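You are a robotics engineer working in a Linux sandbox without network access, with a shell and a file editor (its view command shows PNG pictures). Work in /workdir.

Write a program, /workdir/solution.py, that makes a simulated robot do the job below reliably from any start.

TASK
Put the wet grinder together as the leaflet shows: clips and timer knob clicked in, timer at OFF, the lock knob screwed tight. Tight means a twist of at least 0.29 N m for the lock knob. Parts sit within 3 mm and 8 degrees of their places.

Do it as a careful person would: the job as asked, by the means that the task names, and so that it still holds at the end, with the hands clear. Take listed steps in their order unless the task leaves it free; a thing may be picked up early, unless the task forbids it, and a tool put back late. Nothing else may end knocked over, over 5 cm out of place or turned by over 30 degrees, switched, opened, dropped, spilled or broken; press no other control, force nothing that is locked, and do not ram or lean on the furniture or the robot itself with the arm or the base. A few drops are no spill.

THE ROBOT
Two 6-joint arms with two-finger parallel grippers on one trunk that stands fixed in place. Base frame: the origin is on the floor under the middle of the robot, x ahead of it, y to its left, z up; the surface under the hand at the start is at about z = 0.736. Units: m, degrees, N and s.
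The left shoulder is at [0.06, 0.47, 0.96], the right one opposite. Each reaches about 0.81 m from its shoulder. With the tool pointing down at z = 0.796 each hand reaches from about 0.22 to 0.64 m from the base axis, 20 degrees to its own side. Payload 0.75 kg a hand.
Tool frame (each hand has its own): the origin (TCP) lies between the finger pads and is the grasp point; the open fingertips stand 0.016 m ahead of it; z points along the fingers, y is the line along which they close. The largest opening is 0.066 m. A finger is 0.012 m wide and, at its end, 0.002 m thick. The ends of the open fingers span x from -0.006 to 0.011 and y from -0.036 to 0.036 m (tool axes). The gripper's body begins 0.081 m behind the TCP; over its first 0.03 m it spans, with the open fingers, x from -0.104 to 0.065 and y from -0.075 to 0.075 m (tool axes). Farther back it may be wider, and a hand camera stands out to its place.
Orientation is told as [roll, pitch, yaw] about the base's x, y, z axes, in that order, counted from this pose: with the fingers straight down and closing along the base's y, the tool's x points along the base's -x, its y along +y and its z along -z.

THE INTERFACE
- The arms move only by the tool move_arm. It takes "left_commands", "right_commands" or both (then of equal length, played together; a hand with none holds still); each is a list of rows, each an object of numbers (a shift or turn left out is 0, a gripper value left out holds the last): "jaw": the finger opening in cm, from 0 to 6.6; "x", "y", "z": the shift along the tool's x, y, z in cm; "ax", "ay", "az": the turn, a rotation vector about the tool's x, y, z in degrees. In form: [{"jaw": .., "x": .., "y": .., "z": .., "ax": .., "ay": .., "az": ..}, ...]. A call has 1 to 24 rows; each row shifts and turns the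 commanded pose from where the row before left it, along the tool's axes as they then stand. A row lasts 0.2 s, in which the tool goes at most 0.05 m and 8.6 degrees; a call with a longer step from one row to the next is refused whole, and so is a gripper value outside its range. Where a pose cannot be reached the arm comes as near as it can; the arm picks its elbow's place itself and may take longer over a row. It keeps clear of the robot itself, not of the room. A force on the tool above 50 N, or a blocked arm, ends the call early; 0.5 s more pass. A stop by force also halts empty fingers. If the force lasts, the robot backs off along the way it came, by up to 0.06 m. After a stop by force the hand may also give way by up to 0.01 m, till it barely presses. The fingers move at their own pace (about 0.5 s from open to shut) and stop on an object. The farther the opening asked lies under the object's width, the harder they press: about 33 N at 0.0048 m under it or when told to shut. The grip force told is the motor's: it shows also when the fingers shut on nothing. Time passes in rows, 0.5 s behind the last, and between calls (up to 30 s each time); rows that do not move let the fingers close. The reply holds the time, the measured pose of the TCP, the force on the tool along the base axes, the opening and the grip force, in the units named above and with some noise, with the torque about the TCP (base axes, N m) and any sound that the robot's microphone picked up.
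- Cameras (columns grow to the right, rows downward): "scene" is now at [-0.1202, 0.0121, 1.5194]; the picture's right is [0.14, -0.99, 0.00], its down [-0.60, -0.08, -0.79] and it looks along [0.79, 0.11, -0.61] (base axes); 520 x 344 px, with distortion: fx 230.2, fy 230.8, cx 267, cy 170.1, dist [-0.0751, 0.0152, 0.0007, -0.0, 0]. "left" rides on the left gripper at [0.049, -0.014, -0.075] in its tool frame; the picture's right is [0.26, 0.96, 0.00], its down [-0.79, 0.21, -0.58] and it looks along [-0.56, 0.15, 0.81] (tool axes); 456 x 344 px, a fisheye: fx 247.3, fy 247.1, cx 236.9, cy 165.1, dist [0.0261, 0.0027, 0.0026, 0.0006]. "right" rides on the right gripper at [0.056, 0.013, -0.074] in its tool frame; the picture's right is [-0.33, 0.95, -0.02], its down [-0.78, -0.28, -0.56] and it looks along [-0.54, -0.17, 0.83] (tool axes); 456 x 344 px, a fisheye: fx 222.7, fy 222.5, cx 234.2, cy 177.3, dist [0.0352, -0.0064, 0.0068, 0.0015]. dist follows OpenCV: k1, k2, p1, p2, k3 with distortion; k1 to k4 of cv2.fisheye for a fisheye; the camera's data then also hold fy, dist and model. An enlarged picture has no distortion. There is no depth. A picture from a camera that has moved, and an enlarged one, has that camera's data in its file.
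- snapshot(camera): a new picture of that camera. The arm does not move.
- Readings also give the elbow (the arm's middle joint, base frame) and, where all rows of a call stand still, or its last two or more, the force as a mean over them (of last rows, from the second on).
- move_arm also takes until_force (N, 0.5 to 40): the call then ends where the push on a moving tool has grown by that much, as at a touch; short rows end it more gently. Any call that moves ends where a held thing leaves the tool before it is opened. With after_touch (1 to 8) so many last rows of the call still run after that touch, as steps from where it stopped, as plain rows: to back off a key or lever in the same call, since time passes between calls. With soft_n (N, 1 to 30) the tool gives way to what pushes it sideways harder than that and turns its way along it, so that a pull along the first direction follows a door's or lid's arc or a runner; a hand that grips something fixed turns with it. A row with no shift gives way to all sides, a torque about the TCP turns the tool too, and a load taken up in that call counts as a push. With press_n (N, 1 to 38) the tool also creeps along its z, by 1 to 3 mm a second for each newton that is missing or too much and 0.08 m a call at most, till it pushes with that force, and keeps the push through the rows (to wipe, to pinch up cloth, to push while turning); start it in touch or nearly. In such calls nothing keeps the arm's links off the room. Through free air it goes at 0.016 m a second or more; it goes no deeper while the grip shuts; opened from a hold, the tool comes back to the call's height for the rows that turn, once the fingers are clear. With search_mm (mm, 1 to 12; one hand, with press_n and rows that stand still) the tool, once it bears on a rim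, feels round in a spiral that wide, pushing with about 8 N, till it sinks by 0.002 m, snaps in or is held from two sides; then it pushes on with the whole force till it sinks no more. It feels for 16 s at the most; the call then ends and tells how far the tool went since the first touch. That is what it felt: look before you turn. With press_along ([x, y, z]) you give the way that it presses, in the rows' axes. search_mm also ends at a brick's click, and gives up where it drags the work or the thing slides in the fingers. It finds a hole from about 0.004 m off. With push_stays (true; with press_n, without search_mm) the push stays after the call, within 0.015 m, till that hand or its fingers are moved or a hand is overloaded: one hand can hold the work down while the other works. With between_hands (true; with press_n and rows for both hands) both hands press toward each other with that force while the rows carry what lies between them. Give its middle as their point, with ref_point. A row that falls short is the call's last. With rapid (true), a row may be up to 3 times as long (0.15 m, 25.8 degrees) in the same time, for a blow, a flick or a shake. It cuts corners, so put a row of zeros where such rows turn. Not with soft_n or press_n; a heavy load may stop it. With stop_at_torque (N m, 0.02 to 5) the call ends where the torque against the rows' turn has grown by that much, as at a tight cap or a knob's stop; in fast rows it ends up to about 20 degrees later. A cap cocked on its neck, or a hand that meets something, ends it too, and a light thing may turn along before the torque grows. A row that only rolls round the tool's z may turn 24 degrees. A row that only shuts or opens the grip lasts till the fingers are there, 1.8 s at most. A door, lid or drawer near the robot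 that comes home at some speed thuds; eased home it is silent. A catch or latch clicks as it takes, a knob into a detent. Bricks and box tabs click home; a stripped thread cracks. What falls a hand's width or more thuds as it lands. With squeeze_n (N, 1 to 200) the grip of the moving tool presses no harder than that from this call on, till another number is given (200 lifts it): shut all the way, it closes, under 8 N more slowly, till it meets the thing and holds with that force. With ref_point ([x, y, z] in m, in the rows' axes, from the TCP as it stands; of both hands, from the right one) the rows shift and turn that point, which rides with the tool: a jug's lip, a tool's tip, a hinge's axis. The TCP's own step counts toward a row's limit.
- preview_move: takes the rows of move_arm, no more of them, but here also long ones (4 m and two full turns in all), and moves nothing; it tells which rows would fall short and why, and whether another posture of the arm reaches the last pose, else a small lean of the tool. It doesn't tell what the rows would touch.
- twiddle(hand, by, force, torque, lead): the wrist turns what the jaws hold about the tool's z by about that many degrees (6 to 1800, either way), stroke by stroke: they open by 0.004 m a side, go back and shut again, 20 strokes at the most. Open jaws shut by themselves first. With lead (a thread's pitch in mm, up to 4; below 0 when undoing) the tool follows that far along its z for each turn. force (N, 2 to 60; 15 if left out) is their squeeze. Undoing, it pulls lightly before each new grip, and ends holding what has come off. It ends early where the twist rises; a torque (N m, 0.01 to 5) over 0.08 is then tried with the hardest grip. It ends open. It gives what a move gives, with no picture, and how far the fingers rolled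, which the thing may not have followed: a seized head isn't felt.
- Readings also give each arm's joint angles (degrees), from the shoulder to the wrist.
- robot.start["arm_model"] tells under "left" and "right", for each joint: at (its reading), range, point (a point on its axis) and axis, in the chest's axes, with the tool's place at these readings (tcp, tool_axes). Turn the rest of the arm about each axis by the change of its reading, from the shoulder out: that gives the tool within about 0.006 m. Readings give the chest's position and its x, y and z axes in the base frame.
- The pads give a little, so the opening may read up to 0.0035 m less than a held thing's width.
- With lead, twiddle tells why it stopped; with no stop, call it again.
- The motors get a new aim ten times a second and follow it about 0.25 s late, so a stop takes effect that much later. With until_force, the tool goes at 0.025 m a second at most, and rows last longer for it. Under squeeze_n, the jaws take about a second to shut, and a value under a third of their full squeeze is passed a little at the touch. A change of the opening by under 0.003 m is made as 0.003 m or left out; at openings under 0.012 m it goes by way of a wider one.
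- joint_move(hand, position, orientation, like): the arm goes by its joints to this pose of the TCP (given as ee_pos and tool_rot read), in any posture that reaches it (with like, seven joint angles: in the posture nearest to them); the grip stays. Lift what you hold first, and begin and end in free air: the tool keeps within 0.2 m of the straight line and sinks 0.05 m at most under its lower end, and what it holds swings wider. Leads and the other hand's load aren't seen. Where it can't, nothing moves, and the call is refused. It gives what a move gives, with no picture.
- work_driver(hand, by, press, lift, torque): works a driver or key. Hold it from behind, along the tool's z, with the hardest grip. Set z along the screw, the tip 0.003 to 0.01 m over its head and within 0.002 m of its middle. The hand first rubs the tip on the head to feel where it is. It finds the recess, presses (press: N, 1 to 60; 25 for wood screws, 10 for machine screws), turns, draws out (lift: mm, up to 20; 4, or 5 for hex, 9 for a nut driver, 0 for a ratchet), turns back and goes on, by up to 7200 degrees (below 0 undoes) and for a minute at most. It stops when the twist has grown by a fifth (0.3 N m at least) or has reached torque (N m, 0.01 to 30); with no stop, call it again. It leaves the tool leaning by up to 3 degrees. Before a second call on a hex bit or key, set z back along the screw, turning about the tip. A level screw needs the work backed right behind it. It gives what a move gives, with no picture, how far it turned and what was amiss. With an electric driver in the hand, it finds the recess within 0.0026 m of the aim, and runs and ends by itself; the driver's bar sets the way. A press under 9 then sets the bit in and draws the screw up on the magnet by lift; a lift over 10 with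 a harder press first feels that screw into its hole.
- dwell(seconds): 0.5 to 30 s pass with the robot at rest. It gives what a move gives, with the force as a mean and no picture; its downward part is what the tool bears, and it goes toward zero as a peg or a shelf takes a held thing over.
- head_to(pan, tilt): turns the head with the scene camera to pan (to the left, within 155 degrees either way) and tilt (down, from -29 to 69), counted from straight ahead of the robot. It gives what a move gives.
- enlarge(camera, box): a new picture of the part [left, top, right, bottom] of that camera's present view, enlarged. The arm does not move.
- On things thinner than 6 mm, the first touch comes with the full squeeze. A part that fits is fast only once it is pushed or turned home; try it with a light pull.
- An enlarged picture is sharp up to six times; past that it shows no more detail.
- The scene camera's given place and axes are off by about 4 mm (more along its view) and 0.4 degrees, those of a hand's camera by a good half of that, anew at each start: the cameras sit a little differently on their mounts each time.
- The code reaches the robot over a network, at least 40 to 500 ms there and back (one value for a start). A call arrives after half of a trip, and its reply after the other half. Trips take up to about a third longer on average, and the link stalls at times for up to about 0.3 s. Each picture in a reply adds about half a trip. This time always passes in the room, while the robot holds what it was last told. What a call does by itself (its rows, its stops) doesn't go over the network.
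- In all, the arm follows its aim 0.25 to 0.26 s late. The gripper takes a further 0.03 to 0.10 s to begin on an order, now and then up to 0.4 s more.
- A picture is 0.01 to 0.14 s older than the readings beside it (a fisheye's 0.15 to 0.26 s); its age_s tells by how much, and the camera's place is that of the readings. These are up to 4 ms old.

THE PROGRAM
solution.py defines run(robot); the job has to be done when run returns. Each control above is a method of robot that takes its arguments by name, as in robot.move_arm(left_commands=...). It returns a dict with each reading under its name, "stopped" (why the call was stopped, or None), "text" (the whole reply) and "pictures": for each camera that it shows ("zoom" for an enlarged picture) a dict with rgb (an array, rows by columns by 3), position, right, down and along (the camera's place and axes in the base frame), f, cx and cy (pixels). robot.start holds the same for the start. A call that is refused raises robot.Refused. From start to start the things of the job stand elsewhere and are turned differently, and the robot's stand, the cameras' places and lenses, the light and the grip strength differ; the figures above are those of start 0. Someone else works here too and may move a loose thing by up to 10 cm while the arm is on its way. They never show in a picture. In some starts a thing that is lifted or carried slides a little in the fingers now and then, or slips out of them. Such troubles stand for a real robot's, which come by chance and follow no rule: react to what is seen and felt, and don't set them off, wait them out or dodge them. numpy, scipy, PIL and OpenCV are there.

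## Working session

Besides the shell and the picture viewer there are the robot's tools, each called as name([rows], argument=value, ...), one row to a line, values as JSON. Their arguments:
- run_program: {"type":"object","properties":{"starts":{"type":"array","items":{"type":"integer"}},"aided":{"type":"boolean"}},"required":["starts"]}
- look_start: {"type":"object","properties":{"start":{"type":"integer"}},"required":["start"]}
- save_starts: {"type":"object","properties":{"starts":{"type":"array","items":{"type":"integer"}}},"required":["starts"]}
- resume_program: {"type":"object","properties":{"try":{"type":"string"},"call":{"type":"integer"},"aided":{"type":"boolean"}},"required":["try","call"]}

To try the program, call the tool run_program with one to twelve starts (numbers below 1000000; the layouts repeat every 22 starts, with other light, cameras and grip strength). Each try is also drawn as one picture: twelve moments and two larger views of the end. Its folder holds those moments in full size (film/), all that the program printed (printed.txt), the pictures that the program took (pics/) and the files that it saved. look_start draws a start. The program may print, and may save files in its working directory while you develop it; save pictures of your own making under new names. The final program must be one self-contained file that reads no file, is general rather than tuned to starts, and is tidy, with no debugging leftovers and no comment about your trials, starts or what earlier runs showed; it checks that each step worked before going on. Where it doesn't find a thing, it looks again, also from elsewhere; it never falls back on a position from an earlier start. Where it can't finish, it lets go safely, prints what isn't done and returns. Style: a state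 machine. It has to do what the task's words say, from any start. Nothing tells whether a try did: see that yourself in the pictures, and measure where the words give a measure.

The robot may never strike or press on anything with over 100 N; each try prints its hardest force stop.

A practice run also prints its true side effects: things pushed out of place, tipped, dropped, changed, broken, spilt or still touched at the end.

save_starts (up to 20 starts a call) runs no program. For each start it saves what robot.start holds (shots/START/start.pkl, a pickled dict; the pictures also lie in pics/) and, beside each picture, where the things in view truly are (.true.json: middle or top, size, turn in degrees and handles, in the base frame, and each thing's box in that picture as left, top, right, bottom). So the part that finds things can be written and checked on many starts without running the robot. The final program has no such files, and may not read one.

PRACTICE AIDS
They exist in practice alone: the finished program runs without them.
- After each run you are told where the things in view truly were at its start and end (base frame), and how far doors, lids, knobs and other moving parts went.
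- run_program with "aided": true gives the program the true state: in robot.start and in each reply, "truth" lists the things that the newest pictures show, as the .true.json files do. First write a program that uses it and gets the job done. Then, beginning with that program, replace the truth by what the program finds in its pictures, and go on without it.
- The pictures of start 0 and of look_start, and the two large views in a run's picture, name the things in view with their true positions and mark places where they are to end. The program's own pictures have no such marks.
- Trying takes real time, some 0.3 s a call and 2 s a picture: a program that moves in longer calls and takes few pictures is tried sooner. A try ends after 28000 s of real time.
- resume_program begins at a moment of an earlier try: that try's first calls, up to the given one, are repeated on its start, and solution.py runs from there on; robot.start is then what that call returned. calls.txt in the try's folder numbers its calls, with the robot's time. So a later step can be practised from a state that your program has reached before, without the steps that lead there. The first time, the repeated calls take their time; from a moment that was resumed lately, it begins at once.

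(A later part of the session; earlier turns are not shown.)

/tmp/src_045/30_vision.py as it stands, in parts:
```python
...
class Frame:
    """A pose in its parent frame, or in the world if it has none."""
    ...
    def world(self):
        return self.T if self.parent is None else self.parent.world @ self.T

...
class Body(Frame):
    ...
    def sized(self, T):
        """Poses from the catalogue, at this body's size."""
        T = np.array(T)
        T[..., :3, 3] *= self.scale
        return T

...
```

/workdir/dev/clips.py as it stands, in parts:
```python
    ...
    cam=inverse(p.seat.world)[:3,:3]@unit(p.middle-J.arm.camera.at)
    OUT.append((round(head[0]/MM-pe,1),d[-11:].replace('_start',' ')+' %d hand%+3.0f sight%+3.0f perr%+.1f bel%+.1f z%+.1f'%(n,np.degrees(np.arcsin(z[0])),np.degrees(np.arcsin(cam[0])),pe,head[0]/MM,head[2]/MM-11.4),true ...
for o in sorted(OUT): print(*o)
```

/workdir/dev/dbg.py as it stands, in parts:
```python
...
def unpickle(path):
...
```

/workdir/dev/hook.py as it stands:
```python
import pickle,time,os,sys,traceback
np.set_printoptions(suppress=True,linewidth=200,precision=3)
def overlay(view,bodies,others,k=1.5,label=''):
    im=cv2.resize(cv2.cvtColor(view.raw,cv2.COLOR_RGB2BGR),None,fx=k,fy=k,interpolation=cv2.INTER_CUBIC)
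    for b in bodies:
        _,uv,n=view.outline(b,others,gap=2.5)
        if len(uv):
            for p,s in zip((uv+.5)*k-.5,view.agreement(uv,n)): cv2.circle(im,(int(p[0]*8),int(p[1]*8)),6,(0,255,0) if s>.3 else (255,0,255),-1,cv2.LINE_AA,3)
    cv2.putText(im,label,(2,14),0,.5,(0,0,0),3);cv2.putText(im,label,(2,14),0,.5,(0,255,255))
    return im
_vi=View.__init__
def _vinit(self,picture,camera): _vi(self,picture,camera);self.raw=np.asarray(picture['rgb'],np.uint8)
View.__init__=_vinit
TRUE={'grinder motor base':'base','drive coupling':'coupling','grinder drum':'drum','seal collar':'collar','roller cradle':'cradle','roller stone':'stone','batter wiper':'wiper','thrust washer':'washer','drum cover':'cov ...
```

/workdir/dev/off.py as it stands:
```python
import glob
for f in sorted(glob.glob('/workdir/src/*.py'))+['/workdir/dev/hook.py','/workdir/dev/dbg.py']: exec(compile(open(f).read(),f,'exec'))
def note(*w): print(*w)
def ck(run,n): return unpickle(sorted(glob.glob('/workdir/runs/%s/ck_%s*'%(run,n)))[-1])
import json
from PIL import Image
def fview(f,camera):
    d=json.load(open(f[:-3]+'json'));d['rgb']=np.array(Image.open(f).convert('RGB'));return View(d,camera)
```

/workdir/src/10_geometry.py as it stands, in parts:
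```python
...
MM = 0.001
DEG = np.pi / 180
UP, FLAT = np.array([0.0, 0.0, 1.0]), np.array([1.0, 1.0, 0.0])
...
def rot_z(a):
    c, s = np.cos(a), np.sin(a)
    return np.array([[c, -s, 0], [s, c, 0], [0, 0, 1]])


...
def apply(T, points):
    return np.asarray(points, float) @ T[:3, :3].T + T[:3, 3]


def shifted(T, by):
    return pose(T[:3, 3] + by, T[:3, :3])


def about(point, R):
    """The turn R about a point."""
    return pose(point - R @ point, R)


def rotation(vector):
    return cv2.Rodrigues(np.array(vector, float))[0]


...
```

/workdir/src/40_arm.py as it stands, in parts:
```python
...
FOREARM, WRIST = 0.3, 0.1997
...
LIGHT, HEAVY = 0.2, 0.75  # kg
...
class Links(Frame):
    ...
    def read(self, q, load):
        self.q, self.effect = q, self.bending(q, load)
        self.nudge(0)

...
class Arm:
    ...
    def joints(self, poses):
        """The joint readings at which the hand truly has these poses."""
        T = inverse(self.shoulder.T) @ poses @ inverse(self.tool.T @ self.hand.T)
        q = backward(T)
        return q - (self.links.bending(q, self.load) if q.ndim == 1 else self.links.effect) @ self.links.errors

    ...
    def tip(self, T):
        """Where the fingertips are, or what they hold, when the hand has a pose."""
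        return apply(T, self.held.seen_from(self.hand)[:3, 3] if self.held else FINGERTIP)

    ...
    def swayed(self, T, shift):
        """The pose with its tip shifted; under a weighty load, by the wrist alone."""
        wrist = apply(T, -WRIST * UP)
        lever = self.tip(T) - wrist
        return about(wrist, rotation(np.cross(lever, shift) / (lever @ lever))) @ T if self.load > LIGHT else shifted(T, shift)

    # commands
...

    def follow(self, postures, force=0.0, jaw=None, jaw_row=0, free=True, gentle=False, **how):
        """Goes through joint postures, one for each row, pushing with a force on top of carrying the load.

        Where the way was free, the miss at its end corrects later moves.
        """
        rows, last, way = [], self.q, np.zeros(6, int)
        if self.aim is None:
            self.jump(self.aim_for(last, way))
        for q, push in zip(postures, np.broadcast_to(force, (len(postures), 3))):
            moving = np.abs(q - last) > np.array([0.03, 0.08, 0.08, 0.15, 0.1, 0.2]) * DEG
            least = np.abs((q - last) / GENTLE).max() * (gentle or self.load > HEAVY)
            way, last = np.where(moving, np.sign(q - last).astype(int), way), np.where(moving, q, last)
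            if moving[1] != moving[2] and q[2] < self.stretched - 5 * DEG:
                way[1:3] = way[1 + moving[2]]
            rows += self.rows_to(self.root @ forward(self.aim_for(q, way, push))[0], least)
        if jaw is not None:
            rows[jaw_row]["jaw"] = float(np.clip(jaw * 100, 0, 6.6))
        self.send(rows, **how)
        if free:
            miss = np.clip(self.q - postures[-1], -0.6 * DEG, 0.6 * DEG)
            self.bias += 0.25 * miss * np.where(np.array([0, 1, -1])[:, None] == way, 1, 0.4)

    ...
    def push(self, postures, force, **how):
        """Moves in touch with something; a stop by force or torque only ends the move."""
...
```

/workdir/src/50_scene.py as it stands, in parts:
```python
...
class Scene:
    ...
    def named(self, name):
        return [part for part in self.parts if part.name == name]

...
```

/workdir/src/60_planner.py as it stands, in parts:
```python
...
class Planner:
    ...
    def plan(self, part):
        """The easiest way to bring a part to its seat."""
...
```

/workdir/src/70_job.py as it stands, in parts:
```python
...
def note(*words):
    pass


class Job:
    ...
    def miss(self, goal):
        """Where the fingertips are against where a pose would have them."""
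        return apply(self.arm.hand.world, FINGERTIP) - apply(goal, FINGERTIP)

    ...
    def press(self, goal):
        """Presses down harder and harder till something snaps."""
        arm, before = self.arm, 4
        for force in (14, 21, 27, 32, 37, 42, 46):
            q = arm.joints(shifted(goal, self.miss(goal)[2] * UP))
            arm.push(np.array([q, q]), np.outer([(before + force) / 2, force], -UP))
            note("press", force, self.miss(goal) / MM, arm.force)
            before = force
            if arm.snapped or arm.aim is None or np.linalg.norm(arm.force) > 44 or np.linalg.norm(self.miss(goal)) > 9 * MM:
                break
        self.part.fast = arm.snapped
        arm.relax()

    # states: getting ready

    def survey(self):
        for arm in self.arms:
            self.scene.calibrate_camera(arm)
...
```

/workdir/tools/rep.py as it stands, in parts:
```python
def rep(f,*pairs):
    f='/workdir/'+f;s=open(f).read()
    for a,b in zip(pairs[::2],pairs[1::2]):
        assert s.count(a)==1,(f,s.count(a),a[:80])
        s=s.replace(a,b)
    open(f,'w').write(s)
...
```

```bash
cd /workdir && python - <<'E'
exec(open('/workdir/dev/off.py').read())
np.set_printoptions(suppress=True,precision=2,linewidth=200)
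for f in sorted(glob.glob('runs/048_start26/ck_*')):
    n=int(os.path.basename(f).split('_')[1])
    if 150<n<330:
        J=unpickle(f);a=J.arms[1]
        print(os.path.basename(f)[3:-4].ljust(22),(a.bias[:,1]/DEG),(a.bias[:,2]/DEG),a.bias[:,4]/DEG)
E
```

```text
153_choose_stone       [-0.07 -0.16 -0.11] [0.06 0.15 0.05] [0.17 0.16 0.01]
153_tick_off_stone     [-0.07 -0.16 -0.11] [0.06 0.15 0.05] [0.17 0.16 0.01]
153_turn_cradle_stone  [-0.07 -0.16 -0.11] [0.06 0.15 0.05] [0.17 0.16 0.01]
161_choose_stone       [-0.08 -0.23 -0.07] [0.1  0.31 0.04] [ 0.13  0.15 -0.12]
161_pick_stone         [-0.08 -0.23 -0.07] [0.1  0.31 0.04] [ 0.13  0.15 -0.12]
168_carry_stone        [-0.08 -0.23 -0.07] [0.06 0.21 0.  ] [0.22 0.25 0.11]
170_align_stone        [-0.11 -0.26 -0.15] [0.07 0.23 0.01] [0.22 0.25 0.12]
175_insert_stone       [-0.11 -0.25 -0.15] [0.17 0.47 0.11] [0.2  0.21 0.08]
177_release_stone      [-0.11 -0.25 -0.15] [0.17 0.47 0.11] [0.2  0.21 0.08]
181_choose_clip        [-0.08 -0.23 -0.09] [ 0.12  0.43 -0.01] [0.25 0.32 0.12]
181_choose_stone       [-0.08 -0.23 -0.09] [ 0.12  0.43 -0.01] [0.25 0.32 0.12]
181_pick_clip          [-0.08 -0.23 -0.09] [ 0.12  0.43 -0.01] [0.25 0.32 0.12]
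181_tick_off_stone     [-0.08 -0.23 -0.09] [ 0.12  0.43 -0.01] [0.25 0.32 0.12]
189_carry_clip         [-0.14 -0.28 -0.14] [ 0.07  0.21 -0.08] [0.21 0.22 0.09]
189_set_aside_clip     [-0.14 -0.28 -0.14] [ 0.07  0.21 -0.08] [0.21 0.22 0.09]
198_choose_clip        [-0.16 -0.29 -0.2 ] [0.14 0.28 0.1 ] [ 0.15  0.14 -0.01]
198_pick_clip          [-0.16 -0.29 -0.2 ] [0.14 0.28 0.1 ] [ 0.15  0.14 -0.01]
206_carry_clip         [-0.17 -0.29 -0.23] [ 0.06  0.12 -0.01] [0.16 0.09 0.05]
208_align_clip         [-0.16 -0.27 -0.22] [0.1  0.22 0.03] [ 0.14  0.07 -0.  ]
216_insert_clip        [-0.23 -0.45 -0.29] [0.28 0.44 0.45] [ 0.04 -0.16 -0.1 ]
217_release_clip       [-0.23 -0.45 -0.29] [0.28 0.44 0.45] [ 0.04 -0.16 -0.1 ]
221_choose_clip        [-0.26 -0.48 -0.36] [0.32 0.47 0.54] [ 0.02 -0.21 -0.12]
221_click_clip         [-0.26 -0.48 -0.36] [0.32 0.47 0.54] [ 0.02 -0.21 -0.12]
221_turn_cradle_clip   [-0.26 -0.48 -0.36] [0.32 0.47 0.54] [ 0.02 -0.21 -0.12]
232_choose_clip        [-0.2  -0.42 -0.21] [0.26 0.32 0.48] [ 0.06 -0.12 -0.08]
232_click_clip         [-0.2  -0.42 -0.21] [0.26 0.32 0.48] [ 0.06 -0.12 -0.08]
249_choose_clip        [-0.13 -0.28 -0.1 ] [0.2  0.03 0.38] [ 0.03 -0.09  0.06]
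249_click_clip         [-0.13 -0.28 -0.1 ] [0.2  0.03 0.38] [ 0.03 -0.09  0.06]
261_choose_clip        [-0.16 -0.29 -0.11] [0.19 0.01 0.37] [ 0.05 -0.07  0.1 ]
261_pick_clip          [-0.16 -0.29 -0.11] [0.19 0.01 0.37] [ 0.05 -0.07  0.1 ]
268_carry_clip         [-0.13 -0.25 -0.05] [0.2  0.11 0.29] [ 0.01 -0.07 -0.04]
269_align_clip         [-0.13 -0.24 -0.05] [0.14 0.05 0.14] [ 0.03 -0.03 -0.02]
277_insert_clip        [-0.12 -0.18 -0.09] [0.16 0.2  0.07] [-0.06 -0.14 -0.23]
279_release_clip       [-0.12 -0.18 -0.09] [0.16 0.2  0.07] [-0.06 -0.14 -0.23]
283_choose_clip        [-0.06 -0.12  0.06] [ 0.1   0.14 -0.08] [-0.    0.01 -0.17]
283_click_clip         [-0.06 -0.12  0.06] [ 0.1   0.14 -0.08] [-0.    0.01 -0.17]
290_choose_clip        [-0.04 -0.06  0.09] [ 0.07  0.06 -0.11] [ 0.05  0.06 -0.04]
290_find_clip          [-0.04 -0.06  0.09] [ 0.07  0.06 -0.11] [ 0.05  0.06 -0.04]
296_choose_clip        [-0.1  -0.12 -0.06] [ 0.09  0.12 -0.09] [ 0.07  0.11 -0.02]
296_pick_clip          [-0.1  -0.12 -0.06] [ 0.09  0.12 -0.09] [ 0.07  0.11 -0.02]
302_carry_clip         [-0.08 -0.08 -0.05] [ 0.05 -0.02 -0.09] [0.09 0.09 0.06]
303_align_clip         [-0.04  0.03 -0.  ] [-0.01 -0.17 -0.15] [0.13 0.14 0.17]
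311_insert_clip        [-0.07 -0.05 -0.04] [ 0.11  0.13 -0.03] [ 0.03  0.12 -0.17]
313_release_clip       [-0.07 -0.05 -0.04] [ 0.11  0.13 -0.03] [ 0.03  0.12 -0.17]
319_choose_clip        [-0.12 -0.09 -0.14] [0.2  0.22 0.19] [-0.03 -0.01 -0.23]
319_find_clip          [-0.12 -0.09 -0.14] [0.2  0.22 0.19] [-0.03 -0.01 -0.23]
```

```bash
cd /workdir && cat tools/rows.py; python tools/rows.py 048_start26 275 276 277 278 279 280 281 309 310 311 312 313 314 315
```

```text
# aim joint angles per row of a call: rows.py RUN CALL
import sys
exec(open('/workdir/dev/off.py').read())
L=pickle.load(open('/workdir/runs/%s/calls.pkl'%sys.argv[1],'rb'));aim={};prev=None
for n,k,kw,r in L:
    if k=='joint_move': aim[kw['hand']]=pose(kw['position'],Rotation.from_euler('xyz',kw['orientation'],degrees=True).as_matrix()@FINGERS_DOWN)
    if k=='move_arm':
        s='left' if 'left_commands' in kw else 'right';sg=1 if s=='left' else -1;root=pose((.06,sg*.47,.96));show=str(n) in sys.argv[2:]
        Q=lambda r:np.array(r[s+'_joint angles'])[[0,1,3,4,5,6]]*[-sg,1,1,-sg,1,-sg]
        if show: print(n,'from',Q(prev),prev[s+'_ee_pos'],prev[s+'_contact_force'])
        m=re.search(r'row (\d+)',r['stopped'] or '')
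        for i,w in enumerate(kw[s+'_commands']):
            if s not in aim: break
            aim[s]=aim[s]@pose([w.get(c,0)/100 for c in 'xyz'],rotation(np.radians([w.get('a'+c,0) for c in 'xyz'])))
            if show and (not m or i<=int(m[1])): print('  ',i+1,np.degrees(backward(inverse(root)@aim[s])).round(1),aim[s][:3,3].round(3))
        if show: print(' to',Q(r),r[s+'_ee_pos'],r[s+'_contact_force'],(r['stopped'] or '')[11:60])
    if 'left_ee_pos' in r: prev=r
275 from [ 51.   50.2  36.5  -2.5 101.9 159.2] [0.4056, -0.0572, 0.9267] [4.4, 4.7, 6.0]
   1 [ 51.   47.1  35.1  -2.5 102.6 159.3] [ 0.407 -0.055  0.963]
   2 [ 51.2  47.1  34.3  -2.5 103.3 159.3] [ 0.405 -0.054  0.966]
   3 [ 51.2  50.1  35.2  -2.5 103.2 159.3] [ 0.404 -0.056  0.934]
   4 [ 51.2  50.4  35.2  -2.5 102.6 159.3] [ 0.405 -0.055  0.931]
   5 [ 51.2  50.4  35.2  -2.5 102.6 159.3] [ 0.405 -0.055  0.931]
 to [ 51.1  51.2  35.3  -2.5 102.7 159.3] [0.4048, -0.0562, 0.9232] [-17.3, -22.1, -4.5] 
276 from [ 51.1  51.2  35.3  -2.5 102.7 159.3] [0.4048, -0.0562, 0.9232] [-17.3, -22.1, -4.5]
   1 [ 51.1  47.8  34.3  -2.5 103.3 159.4] [ 0.406 -0.055  0.96 ]
   2 [ 51.1  47.3  34.3  -2.5 103.7 159.4] [ 0.405 -0.056  0.964]
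   3 [ 51.1  47.3  34.3  -2.5 103.1 159.3] [ 0.406 -0.054  0.964]
   4 [ 50.9  47.3  34.4  -2.6 102.6 159.3] [ 0.409 -0.054  0.964]
   5 [ 50.9  47.3  34.4  -2.6 102.6 159.3] [ 0.409 -0.054  0.964]
 to [ 51.1  50.2  34.6  -2.5 102.4 159.6] [0.4068, -0.0533, 0.9358] [23.8, 30.4, 4.2] 
277 from [ 51.1  50.2  34.6  -2.5 102.4 159.6] [0.4068, -0.0533, 0.9358] [23.8, 30.4, 4.2]
   1 [ 50.9  50.   34.7  -2.5 102.5 159.5] [ 0.408 -0.055  0.937]
   2 [ 50.9  50.1  35.1  -2.6 102.9 159.2] [ 0.407 -0.057  0.934]
   3 [ 50.8  50.2  35.3  -2.6 102.9 159.1] [ 0.407 -0.058  0.932]
   4 [ 50.8  50.2  35.3  -2.6 102.9 159.1] [ 0.407 -0.058  0.932]
 to [ 51.   50.6  35.6  -2.5 102.5 159.5] [0.4055, -0.0564, 0.9276] [4.0, 7.0, 6.0] 
278 from [ 51.   50.6  35.6  -2.5 102.5 159.5] [0.4055, -0.0564, 0.9276] [4.0, 7.0, 6.0]
   1 [ 51.   50.7  35.9  -2.5 102.2 159.5] [ 0.406 -0.056  0.925]
   2 [ 51.   50.9  36.3  -2.5 101.7 159.4] [ 0.406 -0.056  0.921]
   3 [ 51.   51.1  36.9  -2.5 101.  159.4] [ 0.406 -0.056  0.915]
   4 [ 50.8  51.4  37.3  -2.5 100.6 159.3] [ 0.407 -0.057  0.911]
   5 [ 50.8  51.5  37.5  -2.5 100.3 159.3] [ 0.408 -0.057  0.908]
 to [ 50.9  51.5  37.6  -2.5 100.5 159.5] [0.4064, -0.0575, 0.908] [15.3, 20.0, 17.2] 
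279 from [ 50.9  51.5  37.6  -2.5 100.5 159.5] [0.4064, -0.0575, 0.908] [15.3, 20.0, 17.2]
   1 [ 51.   48.6  36.6  -2.5 100.5 159.4] [ 0.409 -0.053  0.94 ]
   2 [ 51.2  51.6  36.2  -2.5 101.  159.4] [ 0.406 -0.054  0.914]
   3 [ 51.2  51.7  35.8  -2.5 101.3 159.3] [ 0.406 -0.053  0.915]
   4 [ 51.3  51.9  35.4  -2.5 101.4 159.3] [ 0.406 -0.052  0.916]
   5 [ 51.3  49.1  35.2  -2.5 101.5 159.3] [ 0.407 -0.051  0.943]
 to [ 51.1  52.1  34.7  -2.5 102.2 159.3] [0.4069, -0.0538, 0.9173] [-2.8, -4.3, -7.3] 
280 from [ 51.1  52.1  34.7  -2.5 102.2 159.3] [0.4069, -0.0538, 0.9173] [-2.8, -4.3, -7.3]
   1 [ 51.1  50.4  34.2  -2.5 102.2 159.2] [ 0.408 -0.052  0.936]
   2 [ 51.1  50.4  34.2  -2.5 102.2 159.2] [ 0.408 -0.052  0.936]
 to [ 51.1  52.   34.1  -2.4 102.3 159.3] [0.4075, -0.0529, 0.9203] [-14.5, -16.5, -6.6] 
281 from [ 51.1  52.   34.1  -2.4 102.3 159.3] [0.4075, -0.0529, 0.9203] [-14.5, -16.5, -6.6]
   1 [ 51.1  50.4  33.7  -2.5 102.4 159.3] [ 0.409 -0.051  0.938]
 to [ 51.1  52.   33.2  -2.3 103.  159.3] [0.4074, -0.0519, 0.9249] [-16.3, -20.0, -7.3] 
309 from [ 51.2  50.3  36.1  -2.6 101.1 -21.8] [0.4068, -0.0523, 0.9266] [5.7, 7.2, 6.2]
   1 [ 50.9  47.3  34.8  -2.2 101.8 -21.6] [ 0.409 -0.052  0.962]
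   2 [ 50.7  47.3  34.   -2.  102.6 -21. ] [ 0.409 -0.053  0.966]
   3 [ 50.7  50.2  34.8  -2.  102.  -21. ] [ 0.409 -0.054  0.934]
   4 [ 50.7  50.5  34.8  -2.  101.7 -21. ] [ 0.409 -0.053  0.931]
   5 [ 50.7  50.5  34.8  -2.  101.7 -21. ] [ 0.409 -0.053  0.931]
 to [ 50.9  50.5  36.5  -2.2 101.  -21.2] [0.4065, -0.0544, 0.9227] [-14.9, -17.9, -4.3] 
310 from [ 50.9  50.5  36.5  -2.2 101.  -21.2] [0.4065, -0.0544, 0.9227] [-14.9, -17.9, -4.3]
   1 [ 51.   47.5  35.1  -2.2 101.7 -21.3] [ 0.408 -0.052  0.959]
   2 [ 51.   47.5  34.   -2.2 102.5 -21.6] [ 0.408 -0.052  0.965]
   3 [ 51.   47.5  34.   -2.2 102.5 -21.6] [ 0.409 -0.052  0.964]
   4 [ 51.   50.6  34.7  -2.2 101.9 -21.6] [ 0.408 -0.052  0.931]
   5 [ 51.   50.6  34.7  -2.2 101.9 -21.6] [ 0.408 -0.052  0.931]
 to [ 50.9  50.8  35.7  -2.2 101.6 -21.6] [0.407, -0.0543, 0.9244] [-19.9, -24.4, -6.2] 
311 from [ 50.9  50.8  35.7  -2.2 101.6 -21.6] [0.407, -0.0543, 0.9244] [-19.9, -24.4, -6.2]
   1 [ 51.   47.7  34.6  -2.2 102.  -21.5] [ 0.409 -0.052  0.959]
   2 [ 51.   47.7  34.   -2.2 102.3 -21.5] [ 0.409 -0.051  0.962]
   3 [ 51.   47.7  33.9  -2.2 102.4 -21.5] [ 0.409 -0.051  0.962]
   4 [ 51.   50.6  34.5  -2.2 102.2 -21.5] [ 0.408 -0.053  0.932]
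   5 [ 51.   50.6  34.5  -2.2 102.2 -21.5] [ 0.408 -0.053  0.932]
 to [ 50.9  51.9  33.5  -2.2 103.2 -21.6] [0.4073, -0.0538, 0.9245] [-21.6, -26.2, -6.1] 
312 from [ 50.9  51.9  33.5  -2.2 103.2 -21.6] [0.4073, -0.0538, 0.9245] [-21.6, -26.2, -6.1]
   1 [ 50.9  48.9  34.2  -2.2 102.6 -21.5] [ 0.408 -0.053  0.95 ]
   2 [ 51.   48.8  35.2  -2.2 101.5 -21.5] [ 0.408 -0.052  0.946]
   3 [ 51.   48.6  36.5  -2.1 100.3 -21.4] [ 0.409 -0.052  0.941]
   4 [ 51.   48.5  37.4  -2.1  99.4 -21.3] [ 0.409 -0.051  0.937]
   5 [ 51.   51.3  37.8  -2.1  98.9 -21. ] [ 0.408 -0.053  0.908]
 to [ 50.9  51.4  37.5  -2.2  99.2 -21.3] [0.4086, -0.0527, 0.909] [6.9, 8.0, 13.3] 
313 from [ 50.9  51.4  37.5  -2.2  99.2 -21.3] [0.4086, -0.0527, 0.909] [6.9, 8.0, 13.3]
   1 [ 51.   51.3  36.4  -2.2  99.4 -21.2] [ 0.409 -0.05   0.915]
   2 [ 51.2  51.6  35.8  -2.1  99.8 -21.3] [ 0.408 -0.049  0.915]
   3 [ 51.2  51.7  35.5  -2.1 100.  -21.3] [ 0.408 -0.048  0.915]
 to [ 51.   52.1  35.8  -2.3 100.2 -21.2] [0.4089, -0.0513, 0.9103] [-20.3, -26.5, -2.8] 
314 from [ 51.   52.1  35.8  -2.3 100.2 -21.2] [0.4089, -0.0513, 0.9103] [-20.3, -26.5, -2.8]
   1 [ 51.   50.4  35.4  -2.3 100.1 -21.2] [ 0.411 -0.049  0.929]
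   2 [ 51.   50.4  35.4  -2.3 100.1 -21.2] [ 0.411 -0.049  0.929]
 to [ 51.   52.1  36.   -2.5 100.2 -21.2] [0.409, -0.0521, 0.9096] [20.5, 25.3, 7.9] 
315 from [ 51.   52.1  36.   -2.5 100.2 -21.2] [0.409, -0.0521, 0.9096] [20.5, 25.3, 7.9]
   1 [ 51.   50.4  35.6  -2.5 100.1 -21.2] [ 0.411 -0.05   0.928]
 to [ 51.   52.1  36.1  -2.5  99.8 -21.2] [0.4097, -0.0516, 0.9087] [2.3, 0.7, -3.7] 
```

```bash
cd /workdir && sed -i "s|OUT.append((round(head\[0\]/MM-pe,1),|OUT.append((int(J.arm.q[2]/DEG),J.arm.side[0],int(180-tilt_of(J.arm.hand.world)/DEG),'R%.0f'%(np.linalg.norm((J.scene.base.at-J.arm.root[:3,3])[:2])/MM),round(head[0]/MM-pe,1),|" dev/clips.py && python dev/clips.py 042 043 045 046 047 048
```

```text
Traceback (most recent call last):
  File "/workdir/dev/clips.py", line 16, in <module>
    b=[c for c in pics if c[0]<=n][-1];a=[c for c in pics if c[0]>n][0]
      ~~~~~~~~~~~~~~~~~~~~~~~~~~~~^^^^
IndexError: list index out of range
```

```bash
cd /workdir && python dev/clips.py 042 043 045 048
```

```text
28 r 13 R597 -0.7 /043 2 257 hand+13 sight-14 perr-0.9 bel-1.6 z-1.7 st+4 r+0.4 z+2 t0  st-0 True
30 r 12 R596 -0.6 048 24 265 hand+13 sight-13 perr-0.8 bel-1.4 z-0.6 st+3 r-0.8 z+1 t0  st+1 True
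33 r 13 R593 -1.1 048 45 293 hand+14 sight-14 perr-0.8 bel-1.9 z-1.4 st+2 r+0.8 z+2 t0  st+0 True
33 r 14 R587 -0.5 048 27 288 hand+14 sight-10 perr-0.1 bel-0.6 z-1.6 st+4 r+0.4 z+1 t0  st+0 wiper
34 r 4 R624 -1.0 045 25 239 hand +6 sight-20 perr-0.7 bel-1.7 z-0.8 st+2 r+0.4 z+1 t0  st-1 wiper
34 r 9 R604 -4.6 048 26 279 hand+10 sight+38 perr+1.6 bel-3.0 z+6.7 st-0 r+5.3 z-14 t121 st-2 False
35 r 8 R604 -2.6 048 26 313 hand +8 sight-20 perr+0.5 bel-2.1 z+0.9 st-2 r+5.0 z-13 t117 st-2 False
36 r 4 R628 2.4 045 29 371 hand +3 sight-24 perr-1.6 bel+0.8 z-0.6 st+3 r+6.8 z-3 t41 st+3 False
38 l 30 R611 0.2 043 11 436 hand+31 sight +8 perr-0.5 bel-0.3 z-1.5 st+2 r-0.1 z+1 t0  st-2 wiper
42 l 30 R599 -0.0 045 29 318 hand+30 sight +6 perr+0.7 bel+0.6 z-1.3 st-1 r-0.3 z+2 t0  st-1 True
42 r 11 R586 0.4 /043 7 190 hand+11 sight-14 perr-0.5 bel-0.1 z-0.5 st-0 r-0.1 z-0 t2  st-0 clip
42 r 13 R575 -1.5 048 31 186 hand+13 sight-11 perr-0.6 bel-2.1 z+0.8 st+0 r-0.2 z+2 t0  st-2 True
43 r 12 R586 -0.4 /042 7 233 hand+12 sight-15 perr-0.5 bel-0.8 z-4.8 st+1 r+8.7 z-33 t180 st-1 clip
44 l 31 R591 0.1 /042 4 318 hand+32 sight +5 perr+0.6 bel+0.7 z-0.4 st-0 r+0.2 z+2 t0  st-0 False
44 l 31 R592 0.1 /043 4 269 hand+33 sight +6 perr-1.0 bel-0.9 z+0.6 st+1 r+0.9 z+2 t0  st+0 False
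45 r 30 R602 -1.1 048 28 271 hand+30 sight +6 perr+0.5 bel-0.6 z-1.2 st+2 r-0.1 z-0 t0  st-2 wiper
45 r 31 R602 -1.3 /042 6 222 hand+32 sight+58 perr+2.5 bel+1.2 z+0.2 st-1 r-0.2 z+1 t2  st-2 True
46 r 13 R567 -1.3 /042 9 257 hand+14 sight-12 perr+0.0 bel-1.2 z+0.8 st+1 r+0.3 z+2 t0  st-0 True
47 r 32 R603 0.3 /042 5 577 hand+33 sight +6 perr-1.8 bel-1.5 z-1.2 st+2 r+0.2 z+1 t0  st-1 wiper
48 l 33 R611 2.3 045 33 316 hand+34 sight +6 perr-1.7 bel+0.6 z+1.0 st+3 r+0.1 z+1 t0  st+0 wiper
48 r 35 R603 -0.1 /043 4 217 hand+35 sight +6 perr-0.4 bel-0.4 z+2.0 st+3 r+1.1 z+2 t0  st+1 False
50 l 34 R602 1.0 043 22 287 hand+35 sight +6 perr-0.4 bel+0.6 z+2.3 st+2 r-0.5 z+2 t0  st+2 True
50 l 34 R610 1.3 045 33 247 hand+34 sight +7 perr-2.0 bel-0.8 z-1.7 st+5 r+0.4 z+2 t0  st-1 True
50 l 35 R603 -0.8 045 44 237 hand+35 sight+10 perr+0.5 bel-0.3 z-2.8 st-1 r-0.6 z+2 t0  st-1 True
50 r 34 R604 -2.1 048 26 217 hand+35 sight +5 perr-0.7 bel-2.9 z+1.3 st+3 r-0.0 z+2 t0  st-1 False
50 r 36 R602 1.2 /042 4 258 hand+35 sight +6 perr-1.5 bel-0.4 z+0.4 st+3 r+1.0 z+2 t0  st+1 False
51 l 34 R599 -0.4 /042 0 259 hand+34 sight +7 perr+0.0 bel-0.3 z-0.3 st+4 r+0.2 z+2 t0  st-0 True
52 r 34 R596 -0.7 /043 2 213 hand+35 sight +5 perr-2.0 bel-2.7 z-0.7 st+4 r-0.1 z+2 t0  st-2 True
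54 l 34 R579 -1.2 048 28 225 hand+35 sight +6 perr-0.3 bel-1.5 z+1.5 st-1 r+0.9 z+2 t0  st-1 True
54 l 34 R602 1.4 043 22 343 hand+34 sight +6 perr-1.0 bel+0.4 z+1.8 st+2 r+1.4 z+2 t0  st+2 True
54 l 35 R603 1.5 045 44 294 hand+34 sight +9 perr-0.7 bel+0.8 z-1.1 st+4 r+0.0 z+1 t0  st-1 wiper
54 r 33 R591 3.1 /042 1 519 hand+33 sight +4 perr-1.6 bel+1.5 z+0.5 st+3 r-0.2 z+2 t0  st-0 True
54 r 35 R593 -1.0 048 45 260 hand+36 sight +7 perr-0.9 bel-1.9 z+2.6 st+4 r+0.7 z+2 t0  st+1 clip
54 r 36 R605 0.5 /043 6 216 hand+36 sight +6 perr-1.5 bel-1.0 z-0.8 st-2 r+0.7 z+2 t0  st-2 True
55 l 35 R599 -0.5 /042 0 335 hand+36 sight +9 perr+0.3 bel-0.3 z-1.4 st+3 r+0.2 z+2 t0  st-0 True
55 r 33 R589 -0.2 045 23 266 hand+34 sight +6 perr-1.0 bel-1.3 z+1.9 st+4 r+0.6 z+2 t0  st-1 True
55 r 34 R587 0.9 048 27 236 hand+35 sight +6 perr-1.8 bel-0.8 z+0.3 st+4 r+0.3 z+1 t0  st-1 clip
55 r 34 R596 -1.9 048 24 221 hand+35 sight +6 perr+0.4 bel-1.6 z+1.7 st-1 r+0.2 z-0 t2  st-1 True
55 r 35 R589 0.3 /043 1 269 hand+35 sight +6 perr-1.7 bel-1.4 z+0.7 st+3 r+0.5 z+2 t0  st+2 True
56 r 35 R603 1.4 /043 4 317 hand+35 sight +7 perr-1.6 bel-0.2 z-0.4 st+4 r+0.5 z+2 t0  st+0 True
57 l 36 R581 2.0 /043 6 266 hand+36 sight +6 perr-1.9 bel+0.1 z+2.9 st+0 r-0.7 z+2 t0  st+0 True
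57 r 30 R567 -0.3 /042 9 288 hand+30 sight +3 perr-1.3 bel-1.6 z-1.6 st-0 r+0.3 z+2 t0  st-2 False
57 r 31 R575 0.0 048 31 216 hand+30 sight +4 perr-1.5 bel-1.4 z-0.2 st+5 r+1.0 z+1 t0  st-2 wiper
57 r 35 R590 0.5 /043 1 319 hand+36 sight +6 perr-1.7 bel-1.1 z+0.5 st+3 r+0.1 z+2 t0  st-1 True
57 r 35 R593 2.0 048 45 217 hand+35 sight +6 perr-3.1 bel-1.1 z+1.7 st+4 r+0.8 z+1 t0  st+1 clip
58 r 24 R524 0.4 045 32 195 hand+25 sight -3 perr-0.6 bel-0.3 z-1.5 st+1 r-0.6 z+2 t0  st-2 True
58 r 34 R589 1.5 045 23 212 hand+35 sight +6 perr-2.3 bel-0.8 z-0.5 st+4 r+0.2 z+2 t1  st+1 True
59 r 21 R530 -1.6 048 54 213 hand+22 sight -8 perr+0.5 bel-1.1 z-1.0 st-1 r+0.5 z+2 t0  st-0 True
59 r 25 R522 -1.4 043 10 204 hand+26 sight +1 perr+0.6 bel-0.8 z-0.6 st-1 r+0.7 z+1 t2  st+0 True
59 r 34 R586 0.1 /042 7 292 hand+34 sight +6 perr-1.6 bel-1.5 z+3.4 st+2 r-0.1 z+2 t0  st-0 True
59 r 35 R588 0.8 /043 7 222 hand+35 sight +7 perr-1.4 bel-0.6 z-0.3 st-0 r+0.8 z+2 t0  st-1 True
59 r 36 R603 -0.1 /042 5 432 hand+36 sight +9 perr-1.1 bel-1.2 z-2.3 st-1 r+0.5 z+2 t0  st-2 True
62 l 33 R566 1.0 /043 3 310 hand+33 sight +6 perr-1.5 bel-0.5 z+0.5 st+3 r+0.8 z+2 t0  st-1 True
63 l 23 R510 1.5 /043 8 342 hand+24 sight -3 perr-1.0 bel+0.5 z-2.0 st+1 r-0.0 z+2 t0  st-0 True
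63 l 29 R518 3.7 045 30 280 hand+29 sight +0 perr-0.5 bel+3.2 z+0.0 st+1 r+6.2 z-14 t120 st-1 
64 l 31 R518 1.8 045 30 236 hand+31 sight +2 perr-1.1 bel+0.7 z+1.6 st+3 r+5.4 z-2 t58 st+1 clip
65 l 35 R563 -0.5 045 25 209 hand+35 sight +6 perr-0.7 bel-1.2 z-0.5 st+1 r-0.8 z-0 t0  st-1 clip
66 r 23 R530 -1.9 048 54 257 hand+23 sight -6 perr+0.2 bel-1.7 z-0.4 st+0 r+0.7 z+2 t0  st+0 True
72 r 27 R524 -1.3 045 32 238 hand+28 sight -1 perr-2.0 bel-3.3 z-0.0 st+1 r-0.6 z+2 t0  st-2 True
73 r 28 R522 -0.3 043 10 248 hand+28 sight +3 perr+0.3 bel-0.0 z+1.2 st-0 r-0.4 z+2 t0  st+1 True
```

```bash
cd /workdir && cat dev/off.py; grep -n "plan clip" runs/048_start26/log.txt; python - <<'E'
exec(open('/workdir/dev/off.py').read())
np.set_printoptions(suppress=True,precision=2,linewidth=200)
J=unpickle('runs/048_start26/ck_296_choose_clip.pkl')
part=J.part;self=J
for T in part.sized(part.kind.seats):
    part.seat = Frame(T, self.scene.named(part.kind.on)[0])
    p=self.planner.plan(part)
    print(p.cost,p.arm.side,p.spin/DEG,p.stopover is not None,part.seat.at,p.arm.joints(part.seat.world@p.grip)/DEG)
E
```

```text
import glob
for f in sorted(glob.glob('/workdir/src/*.py'))+['/workdir/dev/hook.py','/workdir/dev/dbg.py']: exec(compile(open(f).read(),f,'exec'))
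def note(*w): print(*w)
def ck(run,n): return unpickle(sorted(glob.glob('/workdir/runs/%s/ck_%s*'%(run,n)))[-1])
import json
from PIL import Image
def fview(f,camera):
    d=json.load(open(f[:-3]+'json'));d['rgb']=np.array(Image.open(f).convert('RGB'));return View(d,camera)
163:181 368s plan clip right 9.6 10.1 True 0.0
174:198 416s plan clip right 3.2 57.9 False 0.0
223:261 517s plan clip right 3.9 7.6 False 0.0
254:296 570s plan clip right 0.587 3.8 False 0.0
418:511 913s plan clip right 9.4 30.0 True 0.0
2.353785361417851 right 0.0 False [0.45 0.08 0.88] [ 56.9   70.36  11.74  -9.45 128.89 -18.79]
0.5866875708434229 right 0.0 False [ 0.4  -0.06  0.88] [ 49.57  36.14  65.05   1.05  74.83 157.76]
```

```bash
cd /workdir && cp -r src /tmp/src_048 && cat tools/rep.py && PYTHONPATH=tools python - <<'E'
from rep import rep
rep('src/40_arm.py','''        """The pose with its tip shifted; under a weighty load, by the wrist alone."""
        wrist = apply(T, -WRIST * UP)
        lever = self.tip(T) - wrist
        return about(wrist, rotation(np.cross(lever, shift) / (lever @ lever))) @ T if self.load > LIGHT else shifted(T, shift)
''','''        """The pose with its tip shifted by the wrist alone."""
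        wrist = apply(T, -WRIST * UP)
        lever = self.tip(T) - wrist
        return about(wrist, rotation(np.cross(lever, shift) / (lever @ lever))) @ T

    def rocked(self, T, angle):
        """The pose with the waist turned by an angle and the fingers still pointing at the same spot."""
        wrist = apply(T, -WRIST * UP)
        shift = apply(about(self.shoulder.at, rot_z(angle)), wrist) - wrist
        return self.swayed(shifted(T, shift), -shift)
''')
rep('src/70_job.py','''        """Presses down harder and harder till something snaps."""
        arm, before = self.arm, 4
        for force in (14, 21, 27, 32, 37, 42, 46):
            q = arm.joints(shifted(goal, self.miss(goal)[2] * UP))
            arm.push(np.array([q, q]), np.outer([(before + force) / 2, force], -UP))
            note("press", force, self.miss(goal) / MM, arm.force)
            before = force
            if arm.snapped or arm.aim is None or np.linalg.norm(arm.force) > 44 or np.linalg.norm(self.miss(goal)) > 9 * MM:
                break
''','''        """Presses down harder and harder till something snaps.

        The joints' friction takes much of a plain push. So bare fingertips also rock: as they come upright, it helps.
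        """
        arm, before = self.arm, 4
        plain, rocking = np.zeros(2), 4 * DEG * np.sin(np.linspace(0, 2 * np.pi, 13))
        harder = [(32, plain), (37, plain)] if arm.held else [(force, rocking) for force in (15, 20, 24, 28, 32, 36)]
        for force, angles in [(14, plain), (21, plain), (27, plain)] + harder:
            level = shifted(goal, self.miss(goal)[2] * UP)
            forces = np.r_[(before + force) / 2, np.full(len(angles) - 1, force)]
            arm.push(np.array([arm.joints(arm.rocked(level, angle)) for angle in angles]), np.outer(forces, -UP), stuck=True)
            note("press", force, len(angles), self.miss(goal) / MM, arm.force)
            before = force
            if arm.snapped or arm.aim is None or np.linalg.norm(self.miss(goal)) > 9 * MM:
                break
''')
rep('src/40_arm.py','''free=True, gentle=False, **how):''','''free=True, gentle=False, stuck=False, **how):''',
'''                way[1:3] = way[1 + moving[2]]
''','''                way[1:3] = way[1 + moving[2]]
            way[1:3] *= not stuck
''')
E
cat > /tmp/x1.py <<'E'
RESUME='/workdir/runs/048_start26/ck_232_click_clip.pkl'
STOP=lambda s,p:p=='wiper'
E
python tools/build.py dev/hook.py dev/dbg.py /tmp/x1.py
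```

```text
def rep(f,*pairs):
    f='/workdir/'+f;s=open(f).read()
    for a,b in zip(pairs[::2],pairs[1::2]):
        assert s.count(a)==1,(f,s.count(a),a[:80])
        s=s.replace(a,b)
    open(f,'w').write(s)
def between(f,a,b,new):
    f='/workdir/'+f;s=open(f).read();assert s.count(a)==1,(f,s.count(a),a);i=s.index(a);j=s.index(b,i+len(a)) if b else len(s)
    open(f,'w').write(s[:i]+new+s[j:])
2689 lines
```

resume_program(try="048_start26", call=232, aided=true)

```text
start 26: the program ran to its end; ended at 829 s after 185 calls; force stops 0; side effects: the hand isn't clear of wg drum; picture: runs/049_start26/film.png
truly, at the start (base frame, m): grinder motor base middle [0.493, 0.038, 0.844], turned -83.0 degrees; drive coupling middle [0.333, -0.192, 0.75], turned 93.0 degrees; grinder drum middle [0.396, 0.334, 0.788], turned 142.0 degrees; seal collar middle [0.449, -0.215, 0.75], turned 175.0 degrees; roller cradle middle [0.636, -0.195, 0.777], turned -54.0 degrees; roller stone middle [0.51, -0.176, 0.773], turned -80.0 degrees; batter wiper middle [0.627, -0.323, 0.766], turned 101.0 degrees; roller stone middle [0.525, -0.279, 0.772], turned 100.0 degrees; batter wiper middle [0.544, -0.372, 0.766], turned 122.0 degrees; thrust washer middle [0.378, -0.326, 0.749], turned -137.0 degrees; drum cover middle [0.695, 0.332, 0.756], turned 132.0 degrees; axle clip middle [0.425, -0.17, 0.756], turned -25.0 degrees; axle clip middle [0.356, -0.256, 0.75], turned -77.0 degrees; lock knob middle [0.405, -0.382, 0.759], turned -122.0 degrees; timer knob middle [0.443, -0.337, 0.757], turned 168.0 degrees; parts board middle [0.512, 0.323, 0.739], turned -89.0 degrees
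truly, at the end (base frame, m): grinder motor base middle [0.408, 0.007, 0.844], turned -84.0 degrees; grinder drum middle [0.43, 0.009, 0.874], turned 139.0 degrees; seal collar middle [0.43, 0.009, 0.882], turned 175.0 degrees; roller cradle middle [0.43, 0.009, 0.882], turned 22.0 degrees; roller stone middle [0.386, -0.008, 0.87], turned 22.0 degrees; batter wiper middle [0.627, -0.323, 0.766], turned 101.0 degrees; roller stone middle [0.472, 0.026, 0.87], turned -158.0 degrees; batter wiper middle [0.544, -0.372, 0.766], turned 122.0 degrees; pressure sleeve middle [0.505, 0.412, 0.753], turned -171.0 degrees; thrust washer middle [0.377, -0.326, 0.749], turned -137.0 degrees; drum cover middle [0.695, 0.332, 0.756], turned 132.0 degrees; axle clip middle [0.361, -0.019, 0.889], turned 21.0 degrees; axle clip middle [0.499, 0.036, 0.889], turned 22.0 degrees; lock knob middle [0.405, -0.382, 0.759], turned -122.0 degrees; timer knob middle [0.442, -0.337, 0.757], turned 168.0 degrees; parts board middle [0.524, -0.274, 0.741], turned -80.0 degrees
left: ['wiper']
```

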